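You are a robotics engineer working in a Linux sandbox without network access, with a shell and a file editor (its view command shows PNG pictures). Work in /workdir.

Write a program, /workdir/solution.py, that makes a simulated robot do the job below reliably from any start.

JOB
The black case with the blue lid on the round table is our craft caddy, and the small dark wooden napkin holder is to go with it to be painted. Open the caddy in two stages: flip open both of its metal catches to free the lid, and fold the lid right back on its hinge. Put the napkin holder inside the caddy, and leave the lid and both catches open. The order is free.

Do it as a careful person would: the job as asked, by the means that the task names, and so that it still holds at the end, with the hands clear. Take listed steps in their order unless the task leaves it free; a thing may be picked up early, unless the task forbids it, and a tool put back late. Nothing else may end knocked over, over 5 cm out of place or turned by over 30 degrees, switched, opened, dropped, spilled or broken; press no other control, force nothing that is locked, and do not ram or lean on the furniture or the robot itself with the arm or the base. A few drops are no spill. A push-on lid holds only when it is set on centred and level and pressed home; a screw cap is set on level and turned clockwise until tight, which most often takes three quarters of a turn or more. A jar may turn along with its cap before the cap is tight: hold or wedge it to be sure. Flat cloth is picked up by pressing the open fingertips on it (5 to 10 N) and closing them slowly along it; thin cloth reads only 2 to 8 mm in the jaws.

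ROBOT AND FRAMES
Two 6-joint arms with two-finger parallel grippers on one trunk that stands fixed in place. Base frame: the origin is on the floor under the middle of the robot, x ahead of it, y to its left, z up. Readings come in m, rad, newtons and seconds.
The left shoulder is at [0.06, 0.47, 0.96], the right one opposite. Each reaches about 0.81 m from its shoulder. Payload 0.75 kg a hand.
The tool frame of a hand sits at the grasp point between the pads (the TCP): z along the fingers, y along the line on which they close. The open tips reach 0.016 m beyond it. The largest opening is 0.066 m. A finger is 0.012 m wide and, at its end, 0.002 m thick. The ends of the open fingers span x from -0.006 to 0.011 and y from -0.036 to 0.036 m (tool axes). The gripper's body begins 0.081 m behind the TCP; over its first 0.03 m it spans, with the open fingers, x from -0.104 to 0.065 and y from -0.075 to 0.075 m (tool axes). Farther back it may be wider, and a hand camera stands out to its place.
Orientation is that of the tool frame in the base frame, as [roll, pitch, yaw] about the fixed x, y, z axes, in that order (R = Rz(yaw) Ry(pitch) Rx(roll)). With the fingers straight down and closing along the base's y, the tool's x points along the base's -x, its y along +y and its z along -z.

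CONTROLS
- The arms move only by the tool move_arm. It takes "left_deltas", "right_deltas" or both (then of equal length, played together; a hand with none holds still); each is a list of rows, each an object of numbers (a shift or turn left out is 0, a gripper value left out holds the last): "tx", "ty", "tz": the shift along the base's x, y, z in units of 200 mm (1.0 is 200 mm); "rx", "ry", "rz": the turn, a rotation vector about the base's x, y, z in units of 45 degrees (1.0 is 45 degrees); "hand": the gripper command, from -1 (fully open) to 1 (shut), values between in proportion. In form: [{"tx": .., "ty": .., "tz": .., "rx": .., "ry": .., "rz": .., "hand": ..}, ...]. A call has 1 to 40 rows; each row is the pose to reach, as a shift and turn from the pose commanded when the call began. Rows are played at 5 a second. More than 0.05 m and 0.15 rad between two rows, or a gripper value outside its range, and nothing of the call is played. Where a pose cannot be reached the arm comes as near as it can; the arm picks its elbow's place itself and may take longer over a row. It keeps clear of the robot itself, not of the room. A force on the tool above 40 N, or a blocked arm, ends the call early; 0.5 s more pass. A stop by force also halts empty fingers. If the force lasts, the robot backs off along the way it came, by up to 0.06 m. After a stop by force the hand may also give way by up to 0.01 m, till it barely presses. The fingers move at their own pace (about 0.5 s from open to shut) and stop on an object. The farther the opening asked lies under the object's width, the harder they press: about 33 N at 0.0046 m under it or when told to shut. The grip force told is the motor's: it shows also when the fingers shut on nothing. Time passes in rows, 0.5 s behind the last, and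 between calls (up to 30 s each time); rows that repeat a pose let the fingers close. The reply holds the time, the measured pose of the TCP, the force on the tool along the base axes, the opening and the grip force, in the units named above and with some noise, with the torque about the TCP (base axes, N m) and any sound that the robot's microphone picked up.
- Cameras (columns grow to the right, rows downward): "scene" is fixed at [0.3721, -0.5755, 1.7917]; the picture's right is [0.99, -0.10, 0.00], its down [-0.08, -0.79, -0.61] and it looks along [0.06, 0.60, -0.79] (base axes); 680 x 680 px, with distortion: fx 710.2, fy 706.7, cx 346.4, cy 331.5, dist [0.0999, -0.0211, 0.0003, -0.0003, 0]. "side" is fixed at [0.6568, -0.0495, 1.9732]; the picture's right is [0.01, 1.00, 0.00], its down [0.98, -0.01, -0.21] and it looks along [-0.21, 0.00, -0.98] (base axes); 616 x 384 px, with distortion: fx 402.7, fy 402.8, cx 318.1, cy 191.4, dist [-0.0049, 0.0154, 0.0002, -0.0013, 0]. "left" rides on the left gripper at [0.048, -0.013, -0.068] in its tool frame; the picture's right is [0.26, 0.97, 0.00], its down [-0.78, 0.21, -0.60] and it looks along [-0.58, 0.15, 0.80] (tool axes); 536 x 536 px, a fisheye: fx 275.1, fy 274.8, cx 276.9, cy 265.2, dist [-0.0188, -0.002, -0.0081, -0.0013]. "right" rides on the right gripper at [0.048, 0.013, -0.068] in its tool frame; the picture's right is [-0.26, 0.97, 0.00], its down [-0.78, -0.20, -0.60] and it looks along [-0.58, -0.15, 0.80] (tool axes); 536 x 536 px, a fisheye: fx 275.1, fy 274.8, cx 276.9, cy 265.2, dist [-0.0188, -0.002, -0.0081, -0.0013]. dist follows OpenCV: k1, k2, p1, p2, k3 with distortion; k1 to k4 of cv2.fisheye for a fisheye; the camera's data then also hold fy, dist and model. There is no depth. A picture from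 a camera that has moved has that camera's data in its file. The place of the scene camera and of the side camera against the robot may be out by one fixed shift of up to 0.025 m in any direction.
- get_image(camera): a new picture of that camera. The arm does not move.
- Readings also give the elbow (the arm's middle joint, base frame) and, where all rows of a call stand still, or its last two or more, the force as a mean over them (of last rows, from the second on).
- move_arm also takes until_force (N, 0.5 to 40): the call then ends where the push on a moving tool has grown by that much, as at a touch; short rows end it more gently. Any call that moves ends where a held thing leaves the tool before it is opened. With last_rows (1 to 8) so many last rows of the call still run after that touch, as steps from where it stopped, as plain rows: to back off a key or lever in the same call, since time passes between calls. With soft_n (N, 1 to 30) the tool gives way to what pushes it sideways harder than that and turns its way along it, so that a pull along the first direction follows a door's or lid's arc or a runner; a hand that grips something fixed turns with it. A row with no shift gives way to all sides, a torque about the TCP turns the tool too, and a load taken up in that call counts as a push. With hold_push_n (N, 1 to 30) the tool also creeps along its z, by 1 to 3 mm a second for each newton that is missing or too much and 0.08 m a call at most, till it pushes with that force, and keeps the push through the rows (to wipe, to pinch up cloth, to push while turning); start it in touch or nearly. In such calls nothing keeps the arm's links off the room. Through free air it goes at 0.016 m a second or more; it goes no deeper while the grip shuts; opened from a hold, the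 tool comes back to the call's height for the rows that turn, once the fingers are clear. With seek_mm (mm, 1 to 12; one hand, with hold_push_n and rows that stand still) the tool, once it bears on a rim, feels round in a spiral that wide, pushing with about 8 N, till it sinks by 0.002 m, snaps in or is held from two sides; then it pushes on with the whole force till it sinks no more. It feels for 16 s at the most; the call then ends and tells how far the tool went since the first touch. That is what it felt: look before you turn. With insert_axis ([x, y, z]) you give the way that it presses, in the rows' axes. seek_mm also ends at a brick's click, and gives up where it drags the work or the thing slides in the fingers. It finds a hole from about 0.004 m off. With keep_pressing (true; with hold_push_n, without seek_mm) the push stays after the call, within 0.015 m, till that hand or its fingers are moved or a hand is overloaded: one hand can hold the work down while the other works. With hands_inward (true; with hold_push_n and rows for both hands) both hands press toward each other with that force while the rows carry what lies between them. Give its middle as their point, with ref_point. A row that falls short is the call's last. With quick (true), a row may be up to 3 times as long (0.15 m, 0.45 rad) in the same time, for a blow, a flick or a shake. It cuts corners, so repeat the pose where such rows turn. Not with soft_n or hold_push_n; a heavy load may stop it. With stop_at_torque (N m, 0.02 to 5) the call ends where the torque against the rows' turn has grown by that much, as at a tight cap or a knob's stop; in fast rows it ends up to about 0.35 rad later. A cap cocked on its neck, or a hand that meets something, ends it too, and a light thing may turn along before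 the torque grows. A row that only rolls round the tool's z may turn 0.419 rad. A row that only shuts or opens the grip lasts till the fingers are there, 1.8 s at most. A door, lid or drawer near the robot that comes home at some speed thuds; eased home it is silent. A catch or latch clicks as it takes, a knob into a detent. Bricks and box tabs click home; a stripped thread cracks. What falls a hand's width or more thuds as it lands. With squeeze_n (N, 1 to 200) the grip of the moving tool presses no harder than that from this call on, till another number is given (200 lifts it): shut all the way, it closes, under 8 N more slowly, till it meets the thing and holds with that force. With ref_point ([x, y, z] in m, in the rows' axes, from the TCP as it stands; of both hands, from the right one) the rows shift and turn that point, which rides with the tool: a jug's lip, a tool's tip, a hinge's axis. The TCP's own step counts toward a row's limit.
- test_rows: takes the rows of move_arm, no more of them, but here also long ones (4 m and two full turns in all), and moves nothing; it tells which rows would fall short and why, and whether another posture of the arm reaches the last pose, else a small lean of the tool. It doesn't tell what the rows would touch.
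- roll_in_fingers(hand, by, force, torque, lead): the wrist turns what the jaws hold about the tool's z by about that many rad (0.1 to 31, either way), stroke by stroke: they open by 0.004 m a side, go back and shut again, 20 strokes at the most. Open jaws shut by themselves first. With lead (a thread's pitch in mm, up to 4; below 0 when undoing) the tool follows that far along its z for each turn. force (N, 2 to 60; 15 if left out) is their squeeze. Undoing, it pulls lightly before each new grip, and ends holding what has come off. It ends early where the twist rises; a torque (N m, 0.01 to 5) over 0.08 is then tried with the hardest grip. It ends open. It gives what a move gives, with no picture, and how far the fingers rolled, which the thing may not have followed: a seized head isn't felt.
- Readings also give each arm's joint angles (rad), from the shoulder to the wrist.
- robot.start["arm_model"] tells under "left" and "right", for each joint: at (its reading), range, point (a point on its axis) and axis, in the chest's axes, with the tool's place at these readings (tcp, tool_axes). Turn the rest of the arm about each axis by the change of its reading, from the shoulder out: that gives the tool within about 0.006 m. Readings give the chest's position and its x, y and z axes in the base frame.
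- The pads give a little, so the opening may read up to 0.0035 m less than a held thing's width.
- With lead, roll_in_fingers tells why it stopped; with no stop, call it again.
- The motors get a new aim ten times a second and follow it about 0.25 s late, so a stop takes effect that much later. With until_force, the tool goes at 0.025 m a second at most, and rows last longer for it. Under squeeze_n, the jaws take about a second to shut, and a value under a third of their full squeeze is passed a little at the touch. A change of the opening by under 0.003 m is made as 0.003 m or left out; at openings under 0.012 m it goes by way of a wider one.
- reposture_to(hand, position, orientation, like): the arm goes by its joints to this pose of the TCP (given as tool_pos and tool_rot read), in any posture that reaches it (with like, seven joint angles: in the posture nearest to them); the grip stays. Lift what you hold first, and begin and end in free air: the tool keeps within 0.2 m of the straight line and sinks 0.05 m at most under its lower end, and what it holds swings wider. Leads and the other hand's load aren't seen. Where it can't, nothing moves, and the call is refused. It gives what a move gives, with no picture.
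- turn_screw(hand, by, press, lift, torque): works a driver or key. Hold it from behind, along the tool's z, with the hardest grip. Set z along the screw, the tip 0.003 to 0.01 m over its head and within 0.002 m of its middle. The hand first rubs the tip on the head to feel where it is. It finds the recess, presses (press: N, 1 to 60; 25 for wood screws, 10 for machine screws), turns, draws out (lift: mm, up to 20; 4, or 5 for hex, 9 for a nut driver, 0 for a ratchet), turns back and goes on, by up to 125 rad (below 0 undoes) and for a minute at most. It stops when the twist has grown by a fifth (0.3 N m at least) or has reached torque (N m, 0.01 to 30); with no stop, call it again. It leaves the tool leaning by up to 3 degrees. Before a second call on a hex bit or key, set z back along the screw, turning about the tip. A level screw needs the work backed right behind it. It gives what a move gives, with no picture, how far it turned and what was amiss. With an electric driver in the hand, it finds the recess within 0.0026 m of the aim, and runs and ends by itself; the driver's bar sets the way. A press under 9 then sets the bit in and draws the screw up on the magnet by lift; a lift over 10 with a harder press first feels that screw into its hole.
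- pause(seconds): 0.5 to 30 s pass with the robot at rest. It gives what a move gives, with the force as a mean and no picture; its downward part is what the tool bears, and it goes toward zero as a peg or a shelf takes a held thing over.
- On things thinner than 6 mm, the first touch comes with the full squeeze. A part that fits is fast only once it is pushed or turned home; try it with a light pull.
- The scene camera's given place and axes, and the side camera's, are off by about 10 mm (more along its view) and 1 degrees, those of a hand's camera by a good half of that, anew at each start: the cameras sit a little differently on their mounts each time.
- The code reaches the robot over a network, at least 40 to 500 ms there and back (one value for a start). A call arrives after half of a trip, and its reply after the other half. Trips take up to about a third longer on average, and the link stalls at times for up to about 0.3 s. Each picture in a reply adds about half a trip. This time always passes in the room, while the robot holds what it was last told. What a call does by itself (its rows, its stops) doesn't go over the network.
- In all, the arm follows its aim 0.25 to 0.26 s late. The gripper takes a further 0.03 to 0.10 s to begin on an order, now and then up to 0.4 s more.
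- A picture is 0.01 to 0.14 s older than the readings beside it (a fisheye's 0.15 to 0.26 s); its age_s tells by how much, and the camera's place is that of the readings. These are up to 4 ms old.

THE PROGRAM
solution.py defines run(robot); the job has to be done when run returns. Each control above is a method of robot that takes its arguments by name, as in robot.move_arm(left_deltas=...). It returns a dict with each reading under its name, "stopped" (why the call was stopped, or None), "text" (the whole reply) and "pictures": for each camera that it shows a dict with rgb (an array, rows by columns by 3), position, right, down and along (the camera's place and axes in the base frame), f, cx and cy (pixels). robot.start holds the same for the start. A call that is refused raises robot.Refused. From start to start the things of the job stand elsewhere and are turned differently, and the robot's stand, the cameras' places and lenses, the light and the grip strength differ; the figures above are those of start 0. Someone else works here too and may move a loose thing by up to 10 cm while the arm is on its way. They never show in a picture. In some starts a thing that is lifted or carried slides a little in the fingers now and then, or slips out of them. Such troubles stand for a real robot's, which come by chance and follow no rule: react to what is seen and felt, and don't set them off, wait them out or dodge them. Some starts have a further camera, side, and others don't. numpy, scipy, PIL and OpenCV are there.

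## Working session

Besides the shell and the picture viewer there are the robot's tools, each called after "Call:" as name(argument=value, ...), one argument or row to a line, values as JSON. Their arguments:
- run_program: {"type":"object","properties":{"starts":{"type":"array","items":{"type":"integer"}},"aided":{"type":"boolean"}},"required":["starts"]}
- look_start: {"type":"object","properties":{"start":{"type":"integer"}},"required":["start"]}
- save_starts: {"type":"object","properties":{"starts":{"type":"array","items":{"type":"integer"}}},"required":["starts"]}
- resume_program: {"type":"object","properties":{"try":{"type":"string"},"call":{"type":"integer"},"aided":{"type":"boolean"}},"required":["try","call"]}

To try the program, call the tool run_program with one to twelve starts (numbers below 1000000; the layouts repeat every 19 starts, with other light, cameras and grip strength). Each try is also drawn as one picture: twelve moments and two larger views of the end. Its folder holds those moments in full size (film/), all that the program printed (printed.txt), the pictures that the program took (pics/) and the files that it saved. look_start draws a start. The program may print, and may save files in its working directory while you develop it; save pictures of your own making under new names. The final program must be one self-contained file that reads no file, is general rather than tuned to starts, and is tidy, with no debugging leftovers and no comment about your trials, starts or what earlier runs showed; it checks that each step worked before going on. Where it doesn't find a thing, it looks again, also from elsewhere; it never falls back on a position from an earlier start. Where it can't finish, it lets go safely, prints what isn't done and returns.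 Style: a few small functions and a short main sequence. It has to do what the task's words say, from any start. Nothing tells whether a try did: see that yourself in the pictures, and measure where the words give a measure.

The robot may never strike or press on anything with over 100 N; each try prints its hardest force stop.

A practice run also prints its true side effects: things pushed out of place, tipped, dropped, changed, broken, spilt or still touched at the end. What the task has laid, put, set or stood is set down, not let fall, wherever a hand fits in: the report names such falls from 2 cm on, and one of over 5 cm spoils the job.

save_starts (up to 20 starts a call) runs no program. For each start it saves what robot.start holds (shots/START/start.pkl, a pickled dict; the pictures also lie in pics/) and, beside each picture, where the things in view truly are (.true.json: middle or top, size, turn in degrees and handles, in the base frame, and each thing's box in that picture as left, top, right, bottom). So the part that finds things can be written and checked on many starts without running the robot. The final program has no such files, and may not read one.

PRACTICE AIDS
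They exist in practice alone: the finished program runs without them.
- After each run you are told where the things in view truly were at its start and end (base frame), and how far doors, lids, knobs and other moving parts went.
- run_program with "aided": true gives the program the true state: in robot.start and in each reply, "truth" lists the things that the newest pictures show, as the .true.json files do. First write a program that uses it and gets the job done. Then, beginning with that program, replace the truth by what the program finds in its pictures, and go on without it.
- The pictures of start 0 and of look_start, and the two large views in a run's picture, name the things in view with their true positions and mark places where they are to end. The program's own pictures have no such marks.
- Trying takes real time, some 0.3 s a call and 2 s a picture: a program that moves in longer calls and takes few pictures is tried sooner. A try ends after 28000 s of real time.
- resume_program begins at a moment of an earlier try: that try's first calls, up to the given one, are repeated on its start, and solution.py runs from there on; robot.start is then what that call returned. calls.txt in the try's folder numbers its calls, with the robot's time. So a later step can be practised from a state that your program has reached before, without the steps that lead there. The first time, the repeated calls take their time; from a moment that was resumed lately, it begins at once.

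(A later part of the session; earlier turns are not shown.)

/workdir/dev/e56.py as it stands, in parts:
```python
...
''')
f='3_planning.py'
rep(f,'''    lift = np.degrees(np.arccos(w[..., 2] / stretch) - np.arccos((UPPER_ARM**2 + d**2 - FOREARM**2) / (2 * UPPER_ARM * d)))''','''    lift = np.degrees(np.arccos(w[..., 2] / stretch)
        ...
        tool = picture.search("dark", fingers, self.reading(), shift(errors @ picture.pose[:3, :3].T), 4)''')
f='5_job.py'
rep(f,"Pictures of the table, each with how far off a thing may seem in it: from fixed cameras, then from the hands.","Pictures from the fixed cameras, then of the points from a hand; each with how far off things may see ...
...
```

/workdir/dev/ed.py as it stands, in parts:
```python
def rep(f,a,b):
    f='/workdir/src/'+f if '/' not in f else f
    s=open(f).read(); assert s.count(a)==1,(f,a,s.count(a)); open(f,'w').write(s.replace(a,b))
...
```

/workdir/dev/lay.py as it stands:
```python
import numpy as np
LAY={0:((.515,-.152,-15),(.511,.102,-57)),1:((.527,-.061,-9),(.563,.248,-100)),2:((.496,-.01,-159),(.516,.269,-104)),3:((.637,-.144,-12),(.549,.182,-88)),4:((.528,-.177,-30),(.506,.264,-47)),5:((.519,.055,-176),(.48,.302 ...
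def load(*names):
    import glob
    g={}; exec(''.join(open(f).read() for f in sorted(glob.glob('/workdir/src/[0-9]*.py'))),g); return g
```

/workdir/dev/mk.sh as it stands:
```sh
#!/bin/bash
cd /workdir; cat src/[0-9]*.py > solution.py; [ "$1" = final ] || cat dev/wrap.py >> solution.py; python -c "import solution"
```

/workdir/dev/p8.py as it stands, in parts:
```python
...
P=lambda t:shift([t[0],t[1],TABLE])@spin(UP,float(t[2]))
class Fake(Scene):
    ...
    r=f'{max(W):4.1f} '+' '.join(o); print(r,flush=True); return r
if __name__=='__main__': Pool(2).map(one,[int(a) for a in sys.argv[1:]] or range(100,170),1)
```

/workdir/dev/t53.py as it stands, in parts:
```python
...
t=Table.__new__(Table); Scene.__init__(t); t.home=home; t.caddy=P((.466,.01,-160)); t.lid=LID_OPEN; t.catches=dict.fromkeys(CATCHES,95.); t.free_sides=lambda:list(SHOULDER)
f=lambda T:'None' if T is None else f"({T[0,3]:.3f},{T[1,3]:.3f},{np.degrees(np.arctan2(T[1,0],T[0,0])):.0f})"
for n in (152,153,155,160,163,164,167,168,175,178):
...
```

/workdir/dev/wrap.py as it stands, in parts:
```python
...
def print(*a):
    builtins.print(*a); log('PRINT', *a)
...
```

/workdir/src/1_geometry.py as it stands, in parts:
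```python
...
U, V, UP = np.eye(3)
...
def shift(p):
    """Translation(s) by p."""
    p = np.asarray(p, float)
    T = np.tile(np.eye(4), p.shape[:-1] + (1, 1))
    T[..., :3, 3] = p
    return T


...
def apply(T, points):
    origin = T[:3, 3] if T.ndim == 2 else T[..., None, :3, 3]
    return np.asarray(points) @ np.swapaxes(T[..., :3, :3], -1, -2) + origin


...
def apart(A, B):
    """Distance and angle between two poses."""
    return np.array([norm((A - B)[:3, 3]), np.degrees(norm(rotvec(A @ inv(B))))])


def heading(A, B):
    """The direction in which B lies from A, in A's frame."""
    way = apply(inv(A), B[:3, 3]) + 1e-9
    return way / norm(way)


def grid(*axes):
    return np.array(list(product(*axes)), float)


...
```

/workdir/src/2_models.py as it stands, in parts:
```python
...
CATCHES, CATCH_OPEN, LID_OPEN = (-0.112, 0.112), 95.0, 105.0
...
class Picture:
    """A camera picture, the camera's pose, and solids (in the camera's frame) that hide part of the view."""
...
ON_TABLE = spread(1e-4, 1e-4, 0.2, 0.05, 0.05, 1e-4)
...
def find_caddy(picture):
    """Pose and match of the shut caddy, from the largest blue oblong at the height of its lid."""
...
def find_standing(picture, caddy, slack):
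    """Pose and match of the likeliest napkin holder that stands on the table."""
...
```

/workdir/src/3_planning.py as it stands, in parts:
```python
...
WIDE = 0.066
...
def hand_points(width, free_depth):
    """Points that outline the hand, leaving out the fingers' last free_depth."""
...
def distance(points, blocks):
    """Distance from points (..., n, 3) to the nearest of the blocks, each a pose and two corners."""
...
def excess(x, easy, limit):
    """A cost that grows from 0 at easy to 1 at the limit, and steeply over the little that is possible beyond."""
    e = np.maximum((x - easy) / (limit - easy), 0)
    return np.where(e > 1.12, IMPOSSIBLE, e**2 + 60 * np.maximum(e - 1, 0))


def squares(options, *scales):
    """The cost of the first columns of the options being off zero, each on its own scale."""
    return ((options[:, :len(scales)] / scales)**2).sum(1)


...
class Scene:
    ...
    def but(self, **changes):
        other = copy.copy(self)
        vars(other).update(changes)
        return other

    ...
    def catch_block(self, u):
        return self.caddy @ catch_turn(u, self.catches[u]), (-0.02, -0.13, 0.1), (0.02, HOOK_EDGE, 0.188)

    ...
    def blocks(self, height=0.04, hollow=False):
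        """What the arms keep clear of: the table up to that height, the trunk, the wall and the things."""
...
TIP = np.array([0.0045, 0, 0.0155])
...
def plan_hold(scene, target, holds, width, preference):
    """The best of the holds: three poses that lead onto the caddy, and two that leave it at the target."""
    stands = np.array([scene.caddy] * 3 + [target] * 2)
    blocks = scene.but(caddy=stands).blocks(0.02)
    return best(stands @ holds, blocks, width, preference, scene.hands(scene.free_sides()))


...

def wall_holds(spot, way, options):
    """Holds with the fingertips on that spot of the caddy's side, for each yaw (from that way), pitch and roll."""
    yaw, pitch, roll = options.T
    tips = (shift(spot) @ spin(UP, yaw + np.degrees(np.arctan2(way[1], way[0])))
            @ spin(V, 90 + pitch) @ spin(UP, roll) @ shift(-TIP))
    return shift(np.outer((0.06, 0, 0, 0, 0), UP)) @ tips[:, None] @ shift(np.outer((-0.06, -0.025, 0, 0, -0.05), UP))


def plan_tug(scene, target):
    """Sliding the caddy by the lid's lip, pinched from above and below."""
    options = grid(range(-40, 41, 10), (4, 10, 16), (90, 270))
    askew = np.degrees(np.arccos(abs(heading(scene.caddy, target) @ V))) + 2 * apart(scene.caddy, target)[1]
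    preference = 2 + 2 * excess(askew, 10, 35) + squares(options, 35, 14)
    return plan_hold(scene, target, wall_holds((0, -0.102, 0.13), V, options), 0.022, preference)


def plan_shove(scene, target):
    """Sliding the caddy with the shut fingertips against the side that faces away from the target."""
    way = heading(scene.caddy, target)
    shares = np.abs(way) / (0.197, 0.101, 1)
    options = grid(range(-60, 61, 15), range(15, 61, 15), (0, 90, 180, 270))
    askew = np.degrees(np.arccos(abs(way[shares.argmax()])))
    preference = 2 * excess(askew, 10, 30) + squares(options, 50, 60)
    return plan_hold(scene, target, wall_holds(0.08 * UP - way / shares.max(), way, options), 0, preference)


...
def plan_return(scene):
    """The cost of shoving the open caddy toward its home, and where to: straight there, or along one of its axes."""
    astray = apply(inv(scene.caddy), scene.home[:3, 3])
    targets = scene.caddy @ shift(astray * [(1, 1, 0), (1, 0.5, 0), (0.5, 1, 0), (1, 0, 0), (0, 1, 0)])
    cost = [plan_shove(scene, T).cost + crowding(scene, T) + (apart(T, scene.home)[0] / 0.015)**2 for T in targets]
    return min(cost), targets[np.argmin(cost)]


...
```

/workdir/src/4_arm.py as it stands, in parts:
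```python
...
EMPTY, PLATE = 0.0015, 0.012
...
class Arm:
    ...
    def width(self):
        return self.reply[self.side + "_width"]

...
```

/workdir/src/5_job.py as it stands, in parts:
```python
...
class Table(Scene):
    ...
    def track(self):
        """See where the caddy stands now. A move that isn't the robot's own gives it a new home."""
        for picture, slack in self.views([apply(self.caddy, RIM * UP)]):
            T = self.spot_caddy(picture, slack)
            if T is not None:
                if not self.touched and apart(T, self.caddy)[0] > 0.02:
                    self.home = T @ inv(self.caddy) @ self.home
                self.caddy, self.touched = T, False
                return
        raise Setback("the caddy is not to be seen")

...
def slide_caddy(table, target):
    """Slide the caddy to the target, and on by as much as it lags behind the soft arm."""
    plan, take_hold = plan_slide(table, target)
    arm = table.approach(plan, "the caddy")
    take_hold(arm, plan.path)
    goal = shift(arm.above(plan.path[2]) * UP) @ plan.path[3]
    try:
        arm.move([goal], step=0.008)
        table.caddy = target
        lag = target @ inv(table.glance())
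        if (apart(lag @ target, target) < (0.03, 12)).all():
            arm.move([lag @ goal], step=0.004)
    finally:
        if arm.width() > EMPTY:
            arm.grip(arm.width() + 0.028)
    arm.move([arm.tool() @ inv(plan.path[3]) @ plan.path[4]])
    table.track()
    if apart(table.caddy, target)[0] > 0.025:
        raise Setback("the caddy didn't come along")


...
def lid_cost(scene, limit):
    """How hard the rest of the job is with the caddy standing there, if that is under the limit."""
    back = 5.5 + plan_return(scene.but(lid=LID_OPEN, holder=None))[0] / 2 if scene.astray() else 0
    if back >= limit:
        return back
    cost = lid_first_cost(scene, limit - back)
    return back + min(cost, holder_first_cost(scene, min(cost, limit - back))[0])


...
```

View /tmp/m1.png

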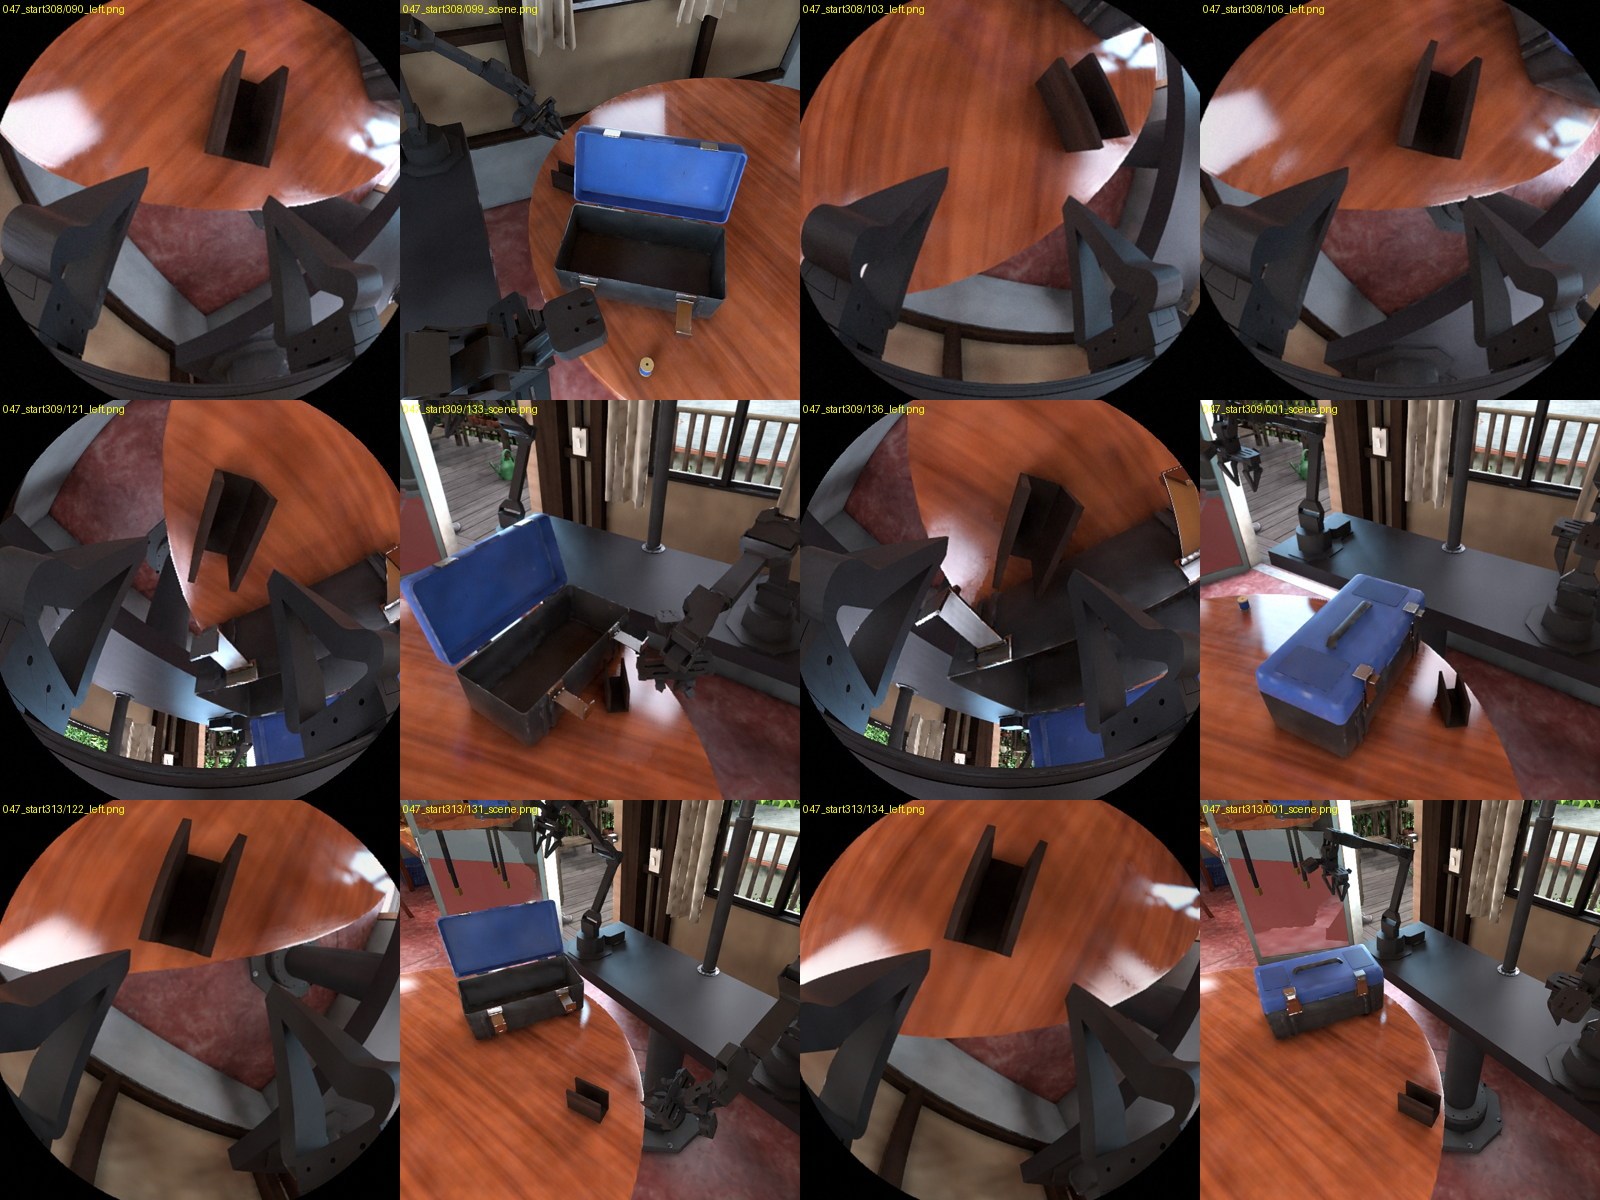

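```bash
cd /workdir/dev && cat > t54.py <<'EOF'
from p8 import *
import json,glob
from PIL import Image
def pic(f):
    cam=f.split('_')[-1][:-4]
    j=f.replace('.png','.json')
    d=json.load(open(j)) if glob.glob(j) else json.load(open(f.rsplit('/',1)[0]+f'/000_{cam}.json'))
    d['rgb']=np.array(Image.open(f).convert('RGB')); return d
f=lambda T:'None' if T is None else f"({T[0,3]:.3f},{T[1,3]:.3f},{np.degrees(np.arctan2(T[1,0],T[0,0])):.0f})"
if __name__=='__main__':
  for s in (308,309,313):
    R=f'/workdir/runs/047_start{s}/pics/'
    home=P(LAY[s%19][0]); print(s,LAY[s%19])
    p0=Picture(pic(R+'002_side.png')); T,m=find_caddy(p0); cam=home@inv(T)@p0.pose
    for g in sorted(glob.glob(R+'*_side.png')):
        p=Picture(pic(g)); p.pose=cam
        T,m=find_standing(p,home,ON_TABLE); print('  ',g[-12:],f(T),round(m,2))
EOF
./py t54.py; sed -n 120,134p /workdir/runs/047_start313/calls.txt | cut -c1-250
```

```text
308 ((0.528, -0.177, -30), (0.506, 0.264, -47))
   000_side.png (0.504,0.265,134) 0.6
   002_side.png (0.504,0.265,134) 0.6
   083_side.png (0.504,0.265,134) 0.57
   087_side.png (0.504,0.265,134) 0.6
   100_side.png (0.453,0.179,130) 0.27
309 ((0.519, 0.055, -176), (0.48, 0.302, 37))
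   000_side.png (0.485,0.299,42) 0.62
   002_side.png (0.483,0.300,39) 0.61
   116_side.png (0.483,0.300,39) 0.63
313 ((0.505, -0.287, 166), (0.528, 0.26, -69))
   000_side.png (0.526,0.261,111) 0.5
   002_side.png (0.520,0.259,105) 0.39
   117_side.png (0.526,0.262,112) 0.42
120 250.4 s move_arm
121 251.7 s move_arm
122 253.1 s move_arm
123 254.4 s move_arm
124 256.0 s move_arm
125 256.1 s get_image
126 265.3 s move_arm
127 265.4 s get_image
128 274.0 s move_arm
129 274.1 s get_image
130 276.9 s move_arm
131 278.3 s move_arm
132 279.7 s move_arm
133 281.0 s move_arm
134 282.4 s move_arm
```

```bash
cd /workdir/dev && nproc && cat lay.py | head -20 && time ./py p8.py 2 5 6 17 18 3
```

```text
2
import numpy as np
LAY={0:((.515,-.152,-15),(.511,.102,-57)),1:((.527,-.061,-9),(.563,.248,-100)),2:((.496,-.01,-159),(.516,.269,-104)),3:((.637,-.144,-12),(.549,.182,-88)),4:((.528,-.177,-30),(.506,.264,-47)),5:((.519,.055,-176),(.48,.302,37)),6:((.649,-.195,-41),(.544,.286,60)),7:((.619,-.299,-170),(.569,.132,-155)),8:((.641,-.141,-115),(.617,.196,-10)),9:((.505,-.287,166),(.528,.26,-69)),10:((.558,-.055,2),(.529,.391,-44)),11:((.522,-.105,-136),(.541,.234,-49)),12:((.5,-.016,-101),(.484,.289,15)),13:((.539,.019,-56),(.569,.329,118)),14:((.492,.087,7),(.573,.325,-168)),15:((.638,-.226,-87),(.423,.143,110)),16:((.494,-.163,-178),(.548,.33,4)),17:((.589,.017,-172),(.491,.253,178)),18:((.612,-.103,-138),(.475,.3,103))}
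def load(*names):
    import glob
    g={}; exec(''.join(open(f).read() for f in sorted(glob.glob('/workdir/src/[0-9]*.py'))),g); return g
 3.4   2 (0.50 -0.01 -159) H1.0r50 3.4l/0.6l 1.9r/0.2l away50 late2.4 earlyinf hand1.2r d0.545 pick4.6/0 back1.6
 2.0   5 (0.52 0.06 -176) H1.2l75 2.0l/0.6l 0.2l/0.2l H0.9l66 away26 late1.9 earlyinf fing1.1l d0.540 pick3.4/0 back0.0
 6.3  17 (0.59 0.02 -172) H4.9l150 2.1l/0.6l 0.2l/0.2l away150 late3.4 earlyinf fing3.2l d0.534 pick0.5/0 back6.3
 2.8   6 (0.65 -0.20 -41) L2.1r100 1.5r/0.4r 0.6r/0.2r away100 late3.6 earlyinf fing0.8r d0.518 pick11.1/0 back0.4
 3.1  18 (0.61 -0.10 -138) H1.0r150 3.1r/1.5r 0.0r/0.2r away150 late3.4 earlyinf fing1.1r d0.545 pick8.9/0 back0.6
 2.4   3 (0.64 -0.14 -12) H2.1r150 1.2r/0.5r 0.1r/0.2r H1.4r126 away26 late3.9 earlyinf fing1.6r d0.559 pick9.6/0 back0.0
real	2m51.797s
user	5m7.481s
sys	0m2.043s
```

```bash
cd /workdir && sed -n 1,75p src/2_models.py; grep -l "face_wall\|slide_caddy" runs/04[4-8]_*/log.txt | while read f; do echo -n "$f: "; grep -E "plan the caddy|END" $f | sed -E 's/ +/ /g' | cut -c1-110 | tr '\n' '|'; echo; done | tail -14
```

```text
# ---------------------------------------------------------------- shapes

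BACKGROUND, DARK, METAL, BLUE, IGNORED = range(5)


class Solid:
    """A convex body of one kind of surface. It is looked at from the origin."""

    def __init__(self, points, kind):
        hull = ConvexHull(points)
        self.points, self.kind, self.faces = points, kind, hull.equations
        self.planes = np.unique(hull.equations.round(7), axis=0)
        self.edges = np.array([(i, j, *np.delete(hull.simplices[i], k)) for i, row in enumerate(hull.neighbors)
                               for k, j in enumerate(row) if i < j and norm(self.faces[i] - self.faces[j]) > 1e-6])

    def outline(self, gap, creases):
        """Points gap (rad) apart on the silhouette, and on the creases if wanted; and their outward normals."""
        one, other = (self.faces[self.edges[:, :2], 3] > 0).T
        edges = self.edges[one | other if creases else one ^ other]
        a, b = self.points[edges[:, 2]], self.points[edges[:, 3]]
        normals = np.cross(a, b)
        size = norm(normals, axis=1)
        normals *= (np.sign(-normals @ self.points.mean(0)) / size)[:, None]
        count = np.maximum(1, np.round(size / norm(a, axis=1) / norm(b, axis=1) / gap)).astype(int)
        i = np.repeat(np.arange(len(count)), count)
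        t = (np.arange(len(i)) - (np.cumsum(count) - count)[i] + 0.5) / count[i]
        return a[i] + t[:, None] * (b - a)[i], normals[i]

    def depth(self, rays):
        slope = rays @ self.planes[:, :3].T + 1e-13
        t = -self.planes[:, 3] / slope
        near, far = np.where(slope < 0, t, 0).max(1), np.where(slope >= 0, t, np.inf).min(1)
        return np.where(near < far, near, np.inf)


def placed(T, solids, kind=None):
    """Copies of the solids moved by T, and of another kind if one is given."""
    moved = [copy.copy(s) for s in solids]
    for s in moved:
        s.points, s.faces, s.planes = apply(T, s.points), s.faces @ inv(T), s.planes @ inv(T)
        s.kind = s.kind if kind is None else kind
    return moved


def rounded(a, b, z, r=0.0135):
    """The corners of a rounded oblong with half sides a and b, at height z."""
    return np.array([(i * (a - r + r * np.cos(t)), j * (b - r + r * np.sin(t)), z)
                     for i, j, t in grid((-1, 1), (-1, 1), np.linspace(0, np.pi / 2, 4))])


HINGE, PIVOT = np.array([0, 0.106, 0.124]), np.array([0, -0.112, 0.104])
FREE, FREED = 10.0, 22.0
FLOOR, RIM, LID_TOP, HOOK_EDGE = 0.004, 0.123, 0.179, -0.0846
CATCHES, CATCH_OPEN, LID_OPEN = (-0.112, 0.112), 95.0, 105.0

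BODY = [Solid(np.vstack([rounded(0.1933, 0.0971, 0), rounded(0.1995, 0.1037, RIM)]), DARK)] + [
    Solid(grid((u - 0.024, u + 0.024), (-0.111, -0.1), (0.092, 0.138)), IGNORED) for u in CATCHES]
LID = [Solid(np.vstack([rounded(0.2, 0.104, 0.124)] + [
           rounded(0.1836 + 0.0146 * np.cos(t), 0.0875 + 0.0146 * np.cos(t), 0.1645 + 0.0146 * np.sin(t))
           for t in np.linspace(0.1, np.pi / 2, 4)]), BLUE),
       Solid(grid((-0.034, 0.034), (-0.1102, -0.1), (0.127, 0.133)), BLUE),
       Solid(grid((-0.068, 0.068), (-0.0103, 0.0103), (0.188, 0.1946)), METAL)] + [
    Solid(np.vstack([grid([s * 0.068], (-0.0103, 0.0103), (0.188, 0.1946)),
                     grid((s * 0.076, s * 0.084), (-0.0103, 0.0103), [LID_TOP])]), METAL) for s in (-1, 1)]
CATCH = [Solid(grid((-0.0163, 0.0163), (-0.116, -0.112), (0.102, 0.1844)), METAL),
         Solid(grid((-0.0163, 0.0163), (-0.116, HOOK_EDGE), (0.1814, 0.1844)), METAL),
         Solid(grid((-0.0103, 0.0103), (-0.131, -0.116), (0.17, 0.176)), METAL)]
HOLDER = [Solid(grid((-0.05, 0.05), (s * 0.018, s * 0.025), (0.0002, 0.075)), DARK) for s in (-1, 1)] + [
    Solid(grid((-0.0498, 0.0498), (-0.0248, 0.0248), (0, 0.008)), DARK)]
HOLDER_BOUNDS = (-0.05, -0.025, 0), (0.05, 0.025, 0.075)
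HOLDER_POINTS, HOLDER_MIDDLE = grid(*map(np.linspace, *HOLDER_BOUNDS, (5, 3, 4))), 0.0375 * UP
RESTS = [shift(height * UP) @ spin(axis, angle) @ shift(-HOLDER_MIDDLE)
         for axis, angle, height in ((V, 0, 0.0375), (V, 90, 0.05), (V, 180, 0.0375), (U, 90, 0.025))]
runs/045_start15/log.txt:  plan the caddy right cost 3.2 z [ 0. 1. -0.07] d0.347| plan the caddy right cost 0.1 z [ 0.16 0.95 -0.26] d0.396| plan the caddy right cost 3.1 z [ 0. 1. -0.07] d0.377| plan the caddy right cost 0.2 z [ 0.07 0.96 -0.26] d0.372|END TRUE -0 -0 -0 too[0.64, -0.233, 0.891]-96.0/0 nap[0.423, 0.143, 0.867]110.0/0 cpu 10s|
runs/045_start6/log.txt:  plan the caddy right cost 3.3 z [ 0. 1. -0.07] d0.383| plan the caddy right cost 0.5 z [ 0.02 0.97 -0.26] d0.360| plan the caddy right cost 3.2 z [ 0. 1. -0.07] d0.373| plan the caddy right cost 0.2 z [ 0.08 0.96 -0.26] d0.384|END TRUE -0 -0 -0 too[0.651, -0.19, 0.891]-39.0/0 nap[0.544, 0.286, 0.867]60.0/0 cpu 9s|
runs/045_start8/log.txt:  plan the caddy right cost 3.2 z [-0.17 0.98 -0.07] d0.520| plan the caddy right cost 0.1 z [-0.13 0.96 -0.26] d0.516| plan the caddy right cost 3.3 z [-0.17 0.98 -0.07] d0.519| plan the caddy right cost 0.2 z [-0.26 0.93 -0.26] d0.471|END TRUE -0 -0 -0 too[0.64, -0.146, 0.891]-115.0/0 nap[0.617, 0.196, 0.867]-10.0/0 cpu 10s|
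runs/046_start113/log.txt:  plan the caddy right cost 1.0 z [-0.64 0. -0.77] d0.543| plan the caddy right cost 0.6 z [-0.85 -0.46 -0.26] d0.337|END TRUE 95 95 105 too[0.62, -0.109, 0.891]-145.0/0 nap[0.675, -0.059, 0.871]24.0/0 cpu 146s|
runs/046_start17/log.txt:  plan the caddy right cost 3.8 z [-0.64 -0.21 -0.74] d0.584| plan the caddy left cost 1.4 z [-0.7 0.09 -0.71] d0.470|END TRUE 95 95 105 too[0.591, 0.027, 0.891]180.0/0 nap[0.509, 0.026, 0.871]-178.0/0 cpu 75s|
runs/046_start2/log.txt:  plan the caddy right cost 1.0 z [-0.64 -0. -0.77] d0.542|END TRUE 95 95 105 too[0.469, 0.008, 0.891]-159.0/0 nap[0.481, -0.009, 0.871]-9.0/0 cpu 67s|
runs/046_start3/log.txt:  plan the caddy right cost 2.3 z [ 0.64 0.21 -0.74] d0.562| plan the caddy right cost 1.5 z [ 0.64 0.11 -0.76] d0.555|END TRUE 95 95 105 too[0.618, -0.159, 0.891]-12.0/0 nap[0.618, -0.155, 0.871]-177.0/0 cpu 133s|
runs/046_start5/log.txt:  plan the caddy left cost 1.3 z [-0.64 0.11 -0.76] d0.549| plan the caddy left cost 1.0 z [-0.64 -0. -0.77] d0.540|END TRUE 95 95 105 too[0.503, 0.043, 0.891]175.0/0 nap[0.429, 0.045, 0.871]-5.0/0 cpu 101s|
runs/046_start6/log.txt:  plan the caddy right cost 2.1 z [ 0. 1. -0.07] d0.383| plan the caddy right cost 0.3 z [-0.1 0.86 -0.5 ] d0.410|END TRUE 95 95 105 too[0.644, -0.186, 0.891]-42.0/0 nap[0.647, -0.186, 0.871]-27.0/0 cpu 159s|
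runs/046_start8/log.txt:  plan the caddy right cost 1.9 z [-0.64 0.21 -0.74] d0.551| plan the caddy right cost 1.2 z [-0.64 0.11 -0.76] d0.543|END TRUE 95 95 105 too[0.619, -0.153, 0.891]-115.0/0 nap[0.618, -0.145, 0.871]-130.0/0 cpu 123s|
runs/046_start93/log.txt:  plan the caddy right cost 4.2 z [-0.64 -0.21 -0.74] d0.589| plan the caddy left cost 4.0 z [-0.53 0.34 -0.77] d0.578| plan the caddy left cost 1.4 z [-0.7 0.09 -0.71] d0.468|END TRUE 95 95 105 too[0.591, 0.032, 0.891]180.0/0 nap[0.532, 0.032, 0.871]-179.0/0 cpu 91s|
runs/048_start306/log.txt:  plan the caddy right cost 1.1 z [-0.64 -0.11 -0.76] d0.535| plan the caddy left cost 1.3 z [ 0.16 0.85 -0.5 ] d0.403|END TRUE 95 95 105 too[0.475, -0.024, 0.891]-158.0/0 nap[0.484, -0.042, 0.871]-9.0/0 cpu 83s|
runs/048_start309/log.txt:  plan the caddy left cost 1.3 z [-0.64 0.11 -0.76] d0.547| plan the caddy left cost 0.9 z [-0.64 -0. -0.77] d0.538|END TRUE 95 95 105 too[0.502, 0.042, 0.891]175.0/0 nap[0.428, 0.047, 0.871]175.0/0 cpu 85s|
runs/048_start313/log.txt:  plan the caddy right cost 0.2 z [-0.41 -0. -0.91] d0.516| plan the caddy right cost 0.1 z [-0.28 0. -0.96] d0.535|END TRUE 95 95 105 too[0.507, -0.285, 0.891]166.0/0 nap[0.512, -0.263, 0.871]167.0/0 cpu 132s|
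```

```bash
cd /workdir/dev && cat > e60.py <<'EOF'
from ed import *
rep('3_planning.py','''    return shift(np.outer((0.06, 0, 0, 0, 0), UP)) @ tips[:, None] @ shift(np.outer((-0.06, -0.025, 0, 0, -0.05), UP))
''','''    up, back = (0.06, 0, 0, 0, way_out[0]), (0.06, 0.025, 0, 0, way_out[1])
    return shift(np.outer(up, UP)) @ tips[:, None] @ shift(np.outer(back, -UP))
''')
rep('3_planning.py','''def wall_holds(spot, way, options):
    """Holds with the fingertips on that spot of the caddy's side, for each yaw (from that way), pitch and roll."""
''','''def wall_holds(spot, way, options, way_out):
    """Holds with the fingertips on that spot of the caddy's side, for each yaw (from that way), pitch and roll.

    The way out goes so far up and so far back."""
''')
rep('3_planning.py','wall_holds((0, -0.102, 0.13), V, options), 0.022','wall_holds((0, -0.102, 0.13), V, options, (0, 0.05)), 0.022')
rep('3_planning.py','''    return plan_hold(scene, target, wall_holds(0.08 * UP - way / shares.max(), way, options), 0, preference)
''','''    holds = wall_holds(0.08 * UP - way / shares.max(), way, options, (0.08, 0.03))
    return plan_hold(scene, target, holds, 0, preference)
''')
rep('5_job.py','''        """See where the caddy stands now. A move that isn't the robot's own gives it a new home."""''','''        """See where the caddy stands now. Till the robot has touched it, a move gives it a new home."""''')
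rep('5_job.py','''                    self.home = T @ inv(self.caddy) @ self.home
                self.caddy, self.touched = T, False
''','''                    self.home = T
                self.caddy = T
''')
rep('5_job.py','''    """Slide the caddy to the target, and on by as much as it lags behind the soft arm."""''','''    """Slide the caddy to the target; if it is gripped, go on by as much as it lags behind the soft arm."""''')
rep('5_job.py','''        if (apart(lag @ target, target) < (0.03, 12)).all():''','''        if arm.width() > EMPTY and (apart(lag @ target, target) < (0.03, 12)).all():''')
EOF
./py e60.py; cat > t55.py <<'EOF'
from p8 import *
f=lambda T:'None' if T is None else f"({T[0,3]:.3f},{T[1,3]:.3f},{np.degrees(np.arctan2(T[1,0],T[0,0])):.0f})"
for L,c in ((2,(.466,.01,-160)),(2,(.458,.022,-159)),(6,(.572,-.259,-41)),(17,(.448,.068,-172)),(17,(.44,.017,-172)),(18,(.497,-.2,-138)),(3,(.52,-.24,-12))):
    t=Fake(); t.home=P(LAY[L][0]); t.caddy=P(c); t.lid=LID_OPEN; t.catches=dict.fromkeys(CATCHES,95.)
    cst,tg=plan_return(t); pl=plan_shove(t,tg); A=inv(t.caddy)@pl.path[2]
    print(L,f'{cst:.1f}',f(tg),f'{1000*apart(tg,t.home)[0]:.0f}',pl.side,f'{pl.cost:.1f}','tip',apply(A,TIP).round(3),'z',A[:3,2].round(2),'x',A[:3,0].round(2),'catch gaps',[round(1000*distance(apply(pl.path[i],hand_points(WIDE*(i%4==0),0)),[t.but(caddy=t.caddy if i<3 else tg).catch_block(u) for u in CATCHES]).min()) for i in range(5)])
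EOF
./py t55.py
```

```text
2 2.4 (0.486,-0.014,-160) 11 left 1.8 tip [ 0.037 -0.101  0.08 ] z [ 0.41  0.88 -0.26] x [-0.91  0.42 -0.  ] catch gaps [27, 20, 25, 25, 43]
2 1.5 (0.485,-0.014,-159) 12 left 0.8 tip [ 0.028 -0.101  0.08 ] z [ 0.22  0.84 -0.5 ] x [-0.13 -0.48 -0.87] catch gaps [58, 32, 26, 26, 56]
6 0.4 (0.649,-0.195,-41) 0 right 0.4 tip [-0.016 -0.101  0.08 ] z [-0.09  0.86 -0.5 ] x [ 0.05 -0.5  -0.87] catch gaps [60, 28, 24, 24, 60]
17 6.2 (0.584,0.052,-172) 35 left 0.8 tip [ 0.197 -0.052  0.08 ] z [-0.71 -0.   -0.71] x [ 0.71  0.   -0.71] catch gaps [120, 95, 81, 81, 101]
17 0.6 (0.589,0.017,-172) 0 left 0.6 tip [ 0.197 -0.028  0.08 ] z [-0.7   0.1  -0.71] x [-0.14 -0.99 -0.  ] catch gaps [135, 108, 93, 93, 124]
18 0.6 (0.610,-0.101,-138) 2 right 0.6 tip [ 0.197 -0.003  0.08 ] z [-0.84 -0.47 -0.26] x [ 0.49 -0.87 -0.  ] catch gaps [178, 141, 119, 119, 157]
3 11.6 (0.591,-0.134,-12) 47 right 1.7 tip [-0.04  -0.101  0.08 ] z [-0.38  0.89 -0.26] x [ 0.1  -0.24 -0.97] catch gaps [28, 25, 26, 26, 39]
```

```bash
cd /workdir/dev && cat > t56.py <<'EOF'
from p8 import *
for L,c,tg in ((2,(.466,.01,-160),(.486,-.014,-160)),(6,(.572,-.259,-41),(.649,-.195,-41))):
    t=Fake(); t.home=P(LAY[L][0]); t.caddy=P(c); t.lid=LID_OPEN; t.catches=dict.fromkeys(CATCHES,95.); target=P(tg)
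    way = heading(t.caddy, target); shares = np.abs(way) / (0.197, 0.101, 1)
    for z in (0.08,0.09):
      for pitch in (30,45,55,60):
        for roll in (0,90,180,270):
          options = grid(range(-60, 61, 15), [pitch], [roll])
          pl=plan_hold(t,target,wall_holds(z * UP - way / shares.max(), way, options, (0.08, 0.03)),0,squares(options,50))
          if pl.cost<4:
            hp=hand_points(0,0.025)
            print(L,z,pitch,roll,pl.side,f'{pl.cost:.1f}',[round(1000*distance(apply(pl.path[i],hp),[t.but(caddy=t.caddy if i<3 else target).catch_block(u) for u in CATCHES]).min()) for i in range(5)],'wall',round(1000*distance(apply(pl.path[2],hp),t.but(catches={}).blocks(0)).min()))
EOF
./py t56.py
```

```text
2 0.08 30 0 left 1.2 [75, 20, 10, 10, 66] wall 10
2 0.08 30 180 left 1.2 [54, 16, 18, 18, 56] wall 7
2 0.08 45 0 left 1.2 [86, 24, 11, 11, 82] wall 3
2 0.08 45 180 left 1.2 [85, 26, 10, 10, 80] wall 5
2 0.08 45 270 left 2.1 [87, 14, 8, 8, 82] wall 4
2 0.09 30 0 left 0.9 [61, 20, 21, 21, 68] wall 5
2 0.09 30 180 left 0.9 [80, 25, 12, 12, 77] wall 11
2 0.09 45 0 left 1.2 [94, 31, 13, 13, 90] wall 3
2 0.09 45 180 left 0.5 [93, 31, 14, 14, 88] wall 5
2 0.09 45 270 left 1.2 [95, 21, 9, 9, 90] wall 4
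2 0.09 55 180 left 2.6 [93, 30, 11, 11, 88] wall 2
6 0.08 30 0 right 0.1 [82, 28, 24, 24, 73] wall 11
6 0.08 30 180 right 0.4 [77, 31, 23, 23, 70] wall 12
6 0.08 45 0 right 0.3 [96, 31, 24, 24, 92] wall 4
6 0.08 45 90 right 2.7 [97, 25, 6, 6, 93] wall 5
6 0.08 45 180 right 0.1 [95, 33, 24, 24, 92] wall 6
6 0.08 55 180 right 2.5 [102, 36, 25, 25, 96] wall 2
6 0.09 30 0 right 0.1 [89, 32, 24, 24, 79] wall 11
6 0.09 30 180 right 0.1 [84, 31, 24, 24, 78] wall 12
6 0.09 45 0 right 0.3 [104, 37, 25, 25, 99] wall 4
6 0.09 45 90 right 0.3 [104, 29, 16, 16, 100] wall 5
6 0.09 45 180 right 0.1 [102, 36, 25, 25, 99] wall 6
6 0.09 55 180 right 2.5 [109, 43, 27, 27, 104] wall 2
```

```bash
cd /workdir/dev && cat > e61.py <<'EOF'
from ed import *
rep('3_planning.py','range(15, 61, 15), (0, 90, 180, 270))','(15, 30, 45), (0, 90, 180, 270))')
rep('5_job.py','back = 5.5 +','back = 7 +')
EOF
./py e61.py; time ./py p8.py 2 6 17 18 3 8 15 7
```

```text
 3.4   2 (0.50 -0.01 -159) H1.0r50 3.4l/0.6l 1.9r/0.2l H1.0r27 away26 late2.4 earlyinf hand0.8r d0.533 pick6.2/0 back0.0
 2.8   6 (0.65 -0.20 -41) L2.1r100 1.5r/0.4r 0.6r/0.2r away100 late3.6 earlyinf fing0.8r d0.518 pick11.1/0 back0.4
 6.3  17 (0.59 0.02 -172) H4.9l150 2.1l/0.6l 0.2l/0.2l away150 late3.4 earlyinf fing3.2l d0.534 pick0.5/0 back6.3
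 2.4   3 (0.64 -0.14 -12) H2.1r150 1.2r/0.5r 0.1r/0.2r H1.4r126 away26 late3.9 earlyinf fing1.6r d0.559 pick9.6/0 back0.0
 3.1  18 (0.61 -0.10 -138) H1.0r150 3.1r/1.5r 0.0r/0.2r H0.9r131 away26 late4.2 early5.8 hand1.8r d0.557 pick9.6/0 back0.0
 5.4  15 (0.64 -0.23 -87) 2.9r/0.3r 5.4r/1.0r away0 late6.0 early6.8 fing2.8r d0.578 pick12.7/0 back0.0
 2.7   8 (0.64 -0.14 -115) H1.9r150 1.6r/0.6r 0.0r/0.2r H1.2r126 away26 late4.2 early5.6 fing1.6r d0.563 pick10.7/0 back0.0
 3.1   7 (0.62 -0.30 -170) H0.3r125 1.6r/1.6r 0.0r/0.2r H0.3r125 away0 late3.8 earlyinf hand0.7r d0.514 pick12.5/0 back0.0
real	4m32.779s
user	8m8.103s
sys	0m2.208s
```

```bash
cd /workdir && for d in $(ls -d runs/*_start* | awk -F_start '{ if ($2 % 19 == 18) print }'); do [ -f $d/log.txt ] && { echo -n "$d: "; grep -E "plan the lid|PRINT|END" $d/log.txt | sed -E 's/ +/ /g; s/z \[[^]]*\]//; s/nap.*//' | cut -c1-80 | tr '\n' '|'; echo; }; done | tail -8; for d in $(ls -d runs/*_start* | awk -F_start '{ if ($2 % 19 == 2) print }'); do [ -f $d/log.txt ] && { echo -n "$d: "; grep -E "plan the lid|PRINT|END" $d/log.txt | sed -E 's/ +/ /g; s/z \[[^]]*\]//; s/nap.*//' | cut -c1-80 | tr '\n' '|'; echo; }; done | tail -6
```

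```text
runs/020_start18: PRINT Setback: the right arm is blocked.| plan the lid right cost 2.8  d0.562|PRINT Setback: the lid isn't right back.| plan the lid right cost 3.4  d0.573|END TRUE 95 95 105 too[0.574, -0.096, 0.891]-150.0/0 |
runs/026_start37:  plan the lid right cost 1.6  d0.565|END TRUE 95 95 105 too[0.583, -0.107, 0.891]-150.0/0 |
runs/027_start56:  plan the lid right cost 1.1  d0.553|PRINT Setback: the |PRINT Setback: the |END TRUE 95 95 105 too[0.577, -0.102, 0.891]-151.0/0 |
runs/028_start56: PRINT Setback: a catch stays shut.| plan the lid right cost 2.1  d0.573|END TRUE 95 95 105 too[0.589, -0.099, 0.891]-149.0/0 |
runs/033_start75:  plan the lid right cost 1.9  d0.570|END TRUE 95 95 105 too[0.586, -0.109, 0.891]-150.0/0 |
runs/038_start113: PRINT Setback: a catch is out of reach.|PRINT Setback: a catch is out of reach.|PRINT Setback: a catch is out of reach.|PRINT Setback: a catch is out of reach.|PRINT Setback: a catch is out of reach.|PRINT Setback: a catch is out of reach.|PRINT Setback: a catch is out of reach.|PRINT Not done: a catch, the lid and the |END TRUE -0 -0 -0 too[0.612, -0.103, 0.891]-138.0/0 |
runs/043_start113: PRINT Setback: a catch stays shut.| plan the lid right cost 2.3  d0.550|PRINT Setback: the |END TRUE 95 95 105 too[0.589, -0.107, 0.891]-149.0/0 |
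runs/046_start113: PRINT Setback: a catch stays shut.| plan the lid right cost 1.2  d0.547|END TRUE 95 95 105 too[0.62, -0.109, 0.891]-145.0/0 |
runs/034_start78:  plan the lid right cost 0.8  d0.524|END TRUE 95 95 105 too[0.468, -0.01, 0.891]-159.0/0 |
runs/034_start97:  plan the lid right cost 1.0  d0.545|END TRUE 95 95 105 too[0.472, -0.001, 0.891]-158.0/0 |
runs/038_start116:  plan the lid right cost 0.8  d0.523|END TRUE 95 95 105 too[0.468, -0.009, 0.891]-159.0/0 |
runs/043_start268:  plan the lid right cost 0.8  d0.524|END TRUE 95 95 105 too[0.468, -0.009, 0.891]-159.0/0 |
runs/046_start2: PRINT Setback: a catch isn't right open.|PRINT Setback: a catch isn't right open.| plan the lid right cost 1.0  d0.540|END TRUE 95 95 105 too[0.469, 0.008, 0.891]-159.0/0 |
runs/048_start306:  plan the lid right cost 1.1  d0.530|END TRUE 95 95 105 too[0.475, -0.024, 0.891]-158.0/0 |
```

```bash
cd /workdir/dev && cat > e62.py <<'EOF'
from ed import *
rep('5_job.py','back = 7 +','back = 5.5 +')
rep('3_planning.py','''    preference = 2 * excess(askew, 10, 30) + squares(options, 50, 60)
''','''    between_catches = shares.argmax() == 1 and way[1] > 0
    preference = 2 * excess(askew, 10, 30) + 3 * between_catches + squares(options, 50, 60)
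''')
EOF
./py e62.py; ./lg.sh /workdir/runs/046_start2 mid | awk '/== fold_catch/,/== open_lid/' | head -70
```

```text
== fold_catch #38 -0.112
 plan a catch left cost 0.7 z [-0.5 0.24 -0.83] d0.538
 .l #39 n13 tip[ -83 -141 259] F[ 15 -14 6] w66.0 d0.522 
 eye left [-3. -2.4 4. ] m0.75
 register l #41 m0.69 new[ 0 -1 1][-0.3 -0.5 -0. ] z[-1.2 0.1 0.1 1.5 -2. -1.6]
 .l #42 n4 tip[-115 -89 200] F[-14 13 -5] w0.0 d0.541 
 .l #43 n5 tip[-111 -111 179] F[ 16 -15 4] w0.0 d0.513 
 .l #44 n14 tip[-111 -123 180] F[ 0 -2 6] w0.0 d0.504 
 .l #45 n12 tip[-113 -161 103] F[-1 -2 16] w0.0 d0.440 
 .l #46 n9 tip[ -80 -142 261] F[-12 11 -8] w0.0 d0.519 
 .l #47 n3 tip[ -79 -142 260] F[-6 6 -7] w66.0 d0.520 
 track m0.80 (0.463,0.017,-162) away 47 TRUE 95 -0 -0 too[0.46, 0.02, 0.891]-162.0/0 nap[0.516, 0.269, 0.867]-104.0/0
 eye left [-3.2 -2.3 4. ] m0.70
 register l #49 m0.71 new[0 0 0][-0.2 -0.4 -0.1] z[-1.3 0. 0.1 1.5 -2.2 -1.6]
 catches [22.0, 0.0]
 track m0.79 (0.463,0.017,-162) away 47 TRUE 95 -0 -0 too[0.46, 0.02, 0.891]-162.0/0 nap[0.516, 0.269, 0.867]-104.0/0
== release_catch #50 0.112 0
 plan a catch left cost 1.7 z [-0.55 -0.07 -0.83] d0.560
 .l #51 n13 tip[141 -99 254] F[ -6 21 -10] w66.0 d0.561 
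 eye left [-3.1 -2.3 4. ] m0.73
 register l #53 m0.91 new[ 0 -3 -2][0.1 0.2 0.1] z[-1.3 0.1 0. 1.5 -2.1 -1.6]
 .l #54 n4 tip[105 -76 192] F[-2 3 4] w0.0 d0.549 
 .l #55 n4 tip[105 -77 182] F[-1 -9 22] w0.0 d0.541 
 .l #56 n3 tip[105 -77 182] F[-2 -7 24] w0.0 d0.539 
 pressed 16 above -0.2 tip[105 -77 182] F[-2 -7 24];
 .l #57 n9 tip[102 -76 186] F[-6 6 22] w53.6 d0.539 
 .l #58 n5 tip[ 137 -100 255] F[ 1 -2 -7] w55.4 d0.559 
 .l #59 n3 tip[ 137 -100 255] F[-4 13 -9] w66.0 d0.559 
 track m0.79 (0.470,0.008,-160) away 36 TRUE 95 27 -0 too[0.466, 0.01, 0.891]-160.0/0 nap[0.516, 0.269, 0.867]-104.0/0
 eye left [-3.1 -2.4 3.9] m0.71
 register l #61 m0.87 new[0 0 0][0. 0.2 0. ] z[-1.3 0.2 -0. 1.5 -2.1 -1.6]
 catches [95.0, 22.0]
== fold_catch #61 0.112
 plan a catch left cost 0.3 z [ 0. 0.28 -0.96] d0.518
 .l #62 n13 tip[ 113 -141 265] F[ 12 -15 9] w66.0 d0.519 
 eye left [-3.1 -2.3 4. ] m0.54
 register l #64 m0.66 new[1 1 2][-0.5 -0.2 0.1] z[-1.2 0.2 -0. 1.4 -2.2 -1.6]
 .l #65 n4 tip[111 -88 197] F[-8 13 -4] w0.0 d0.518 
 .l #66 n5 tip[ 110 -112 175] F[ 10 -15 4] w0.0 d0.488 
 .l #67 n13 tip[ 111 -125 183] F[ 2 -1 6] w0.0 d0.479 
 .l #68 n5 tip[ 109 -144 267] F[ 0 -2 -9] w0.0 d0.518 
 .l #69 n3 tip[ 109 -145 267] F[-3 3 -4] w66.0 d0.518 
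 track m0.81 (0.470,0.008,-160) away 36 TRUE 95 53 -0 too[0.466, 0.01, 0.891]-160.0/0 nap[0.516, 0.269, 0.867]-104.0/0
 eye left [-3.3 -1.9 4. ] m0.68
 register l #71 m0.68 new[0 0 0][-0.4 -0.2 0.1] z[-1.2 0.2 -0. 1.4 -2.2 -1.6]
 catches [95.0, 22.0]
PRINT Setback: a catch isn't right open.
 track m0.81 (0.470,0.008,-160) away 36 TRUE 95 53 -0 too[0.466, 0.01, 0.891]-160.0/0 nap[0.516, 0.269, 0.867]-104.0/0
== fold_catch #72 0.112
 plan a catch left cost 2.1 z [ 0. 0.28 -0.96] d0.518
 .l #73 n13 tip[ 111 -143 267] F[-4 7 -3] w66.0 d0.518 
 eye left [-3.4 -2.3 3.8] m0.65
 register l #75 m0.68 new[0 0 0][-0.4 -0.2 0.1] z[-1.2 0.2 0. 1.4 -2.3 -1.6]
 .l #76 n4 tip[108 -92 197] F[-8 11 -3] w0.0 d0.518 
 .l #77 n2 tip[111 -90 197] F[ 9 -12 4] w0.0 d0.517 
 .l #78 n5 tip[ 113 -112 177] F[ 10 -16 4] w0.0 d0.489 
 .l #79 n13 tip[ 115 -123 183] F[ 0 -1 6] w0.0 d0.480 
 .l #80 n5 tip[ 112 -143 265] F[ 2 -3 -7] w0.0 d0.518 
 .l #81 n3 tip[ 112 -143 266] F[-3 4 -4] w65.5 d0.519 
 track m0.80 (0.470,0.008,-160) away 36 TRUE 95 53 -0 too[0.466, 0.01, 0.891]-160.0/0 nap[0.516, 0.269, 0.867]-104.0/0
 eye left [-3. -2.2 3.8] m0.69
 register l #83 m0.69 new[0 0 0][-0.4 -0.2 0.1] z[-1.2 0.2 0. 1.4 -2.3 -1.6]
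 catches [95.0, 22.0]
PRINT Setback: a catch isn't right open.
 track m0.80 (0.470,0.008,-160) away 36 TRUE 95 53 -0 too[0.466, 0.01, 0.891]-160.0/0 nap[0.516, 0.269, 0.867]-104.0/0
== fold_catch #84 0.112
 plan a catch left cost 3.9 z [ 0. 0.28 -0.96] d0.518
 .l #85 n13 tip[ 113 -144 266] F[ 10 -12 7] w65.5 d0.517 
 eye left [-2.7 -2.4 3.9] m0.55
 register l #87 m0.69 new[0 0 0][-0.3 -0.2 0.1] z[-1.2 0.1 0. 1.4 -2.4 -1.6]
```

```bash
cd /workdir && dev/mk.sh && echo built
```

```text
built
```

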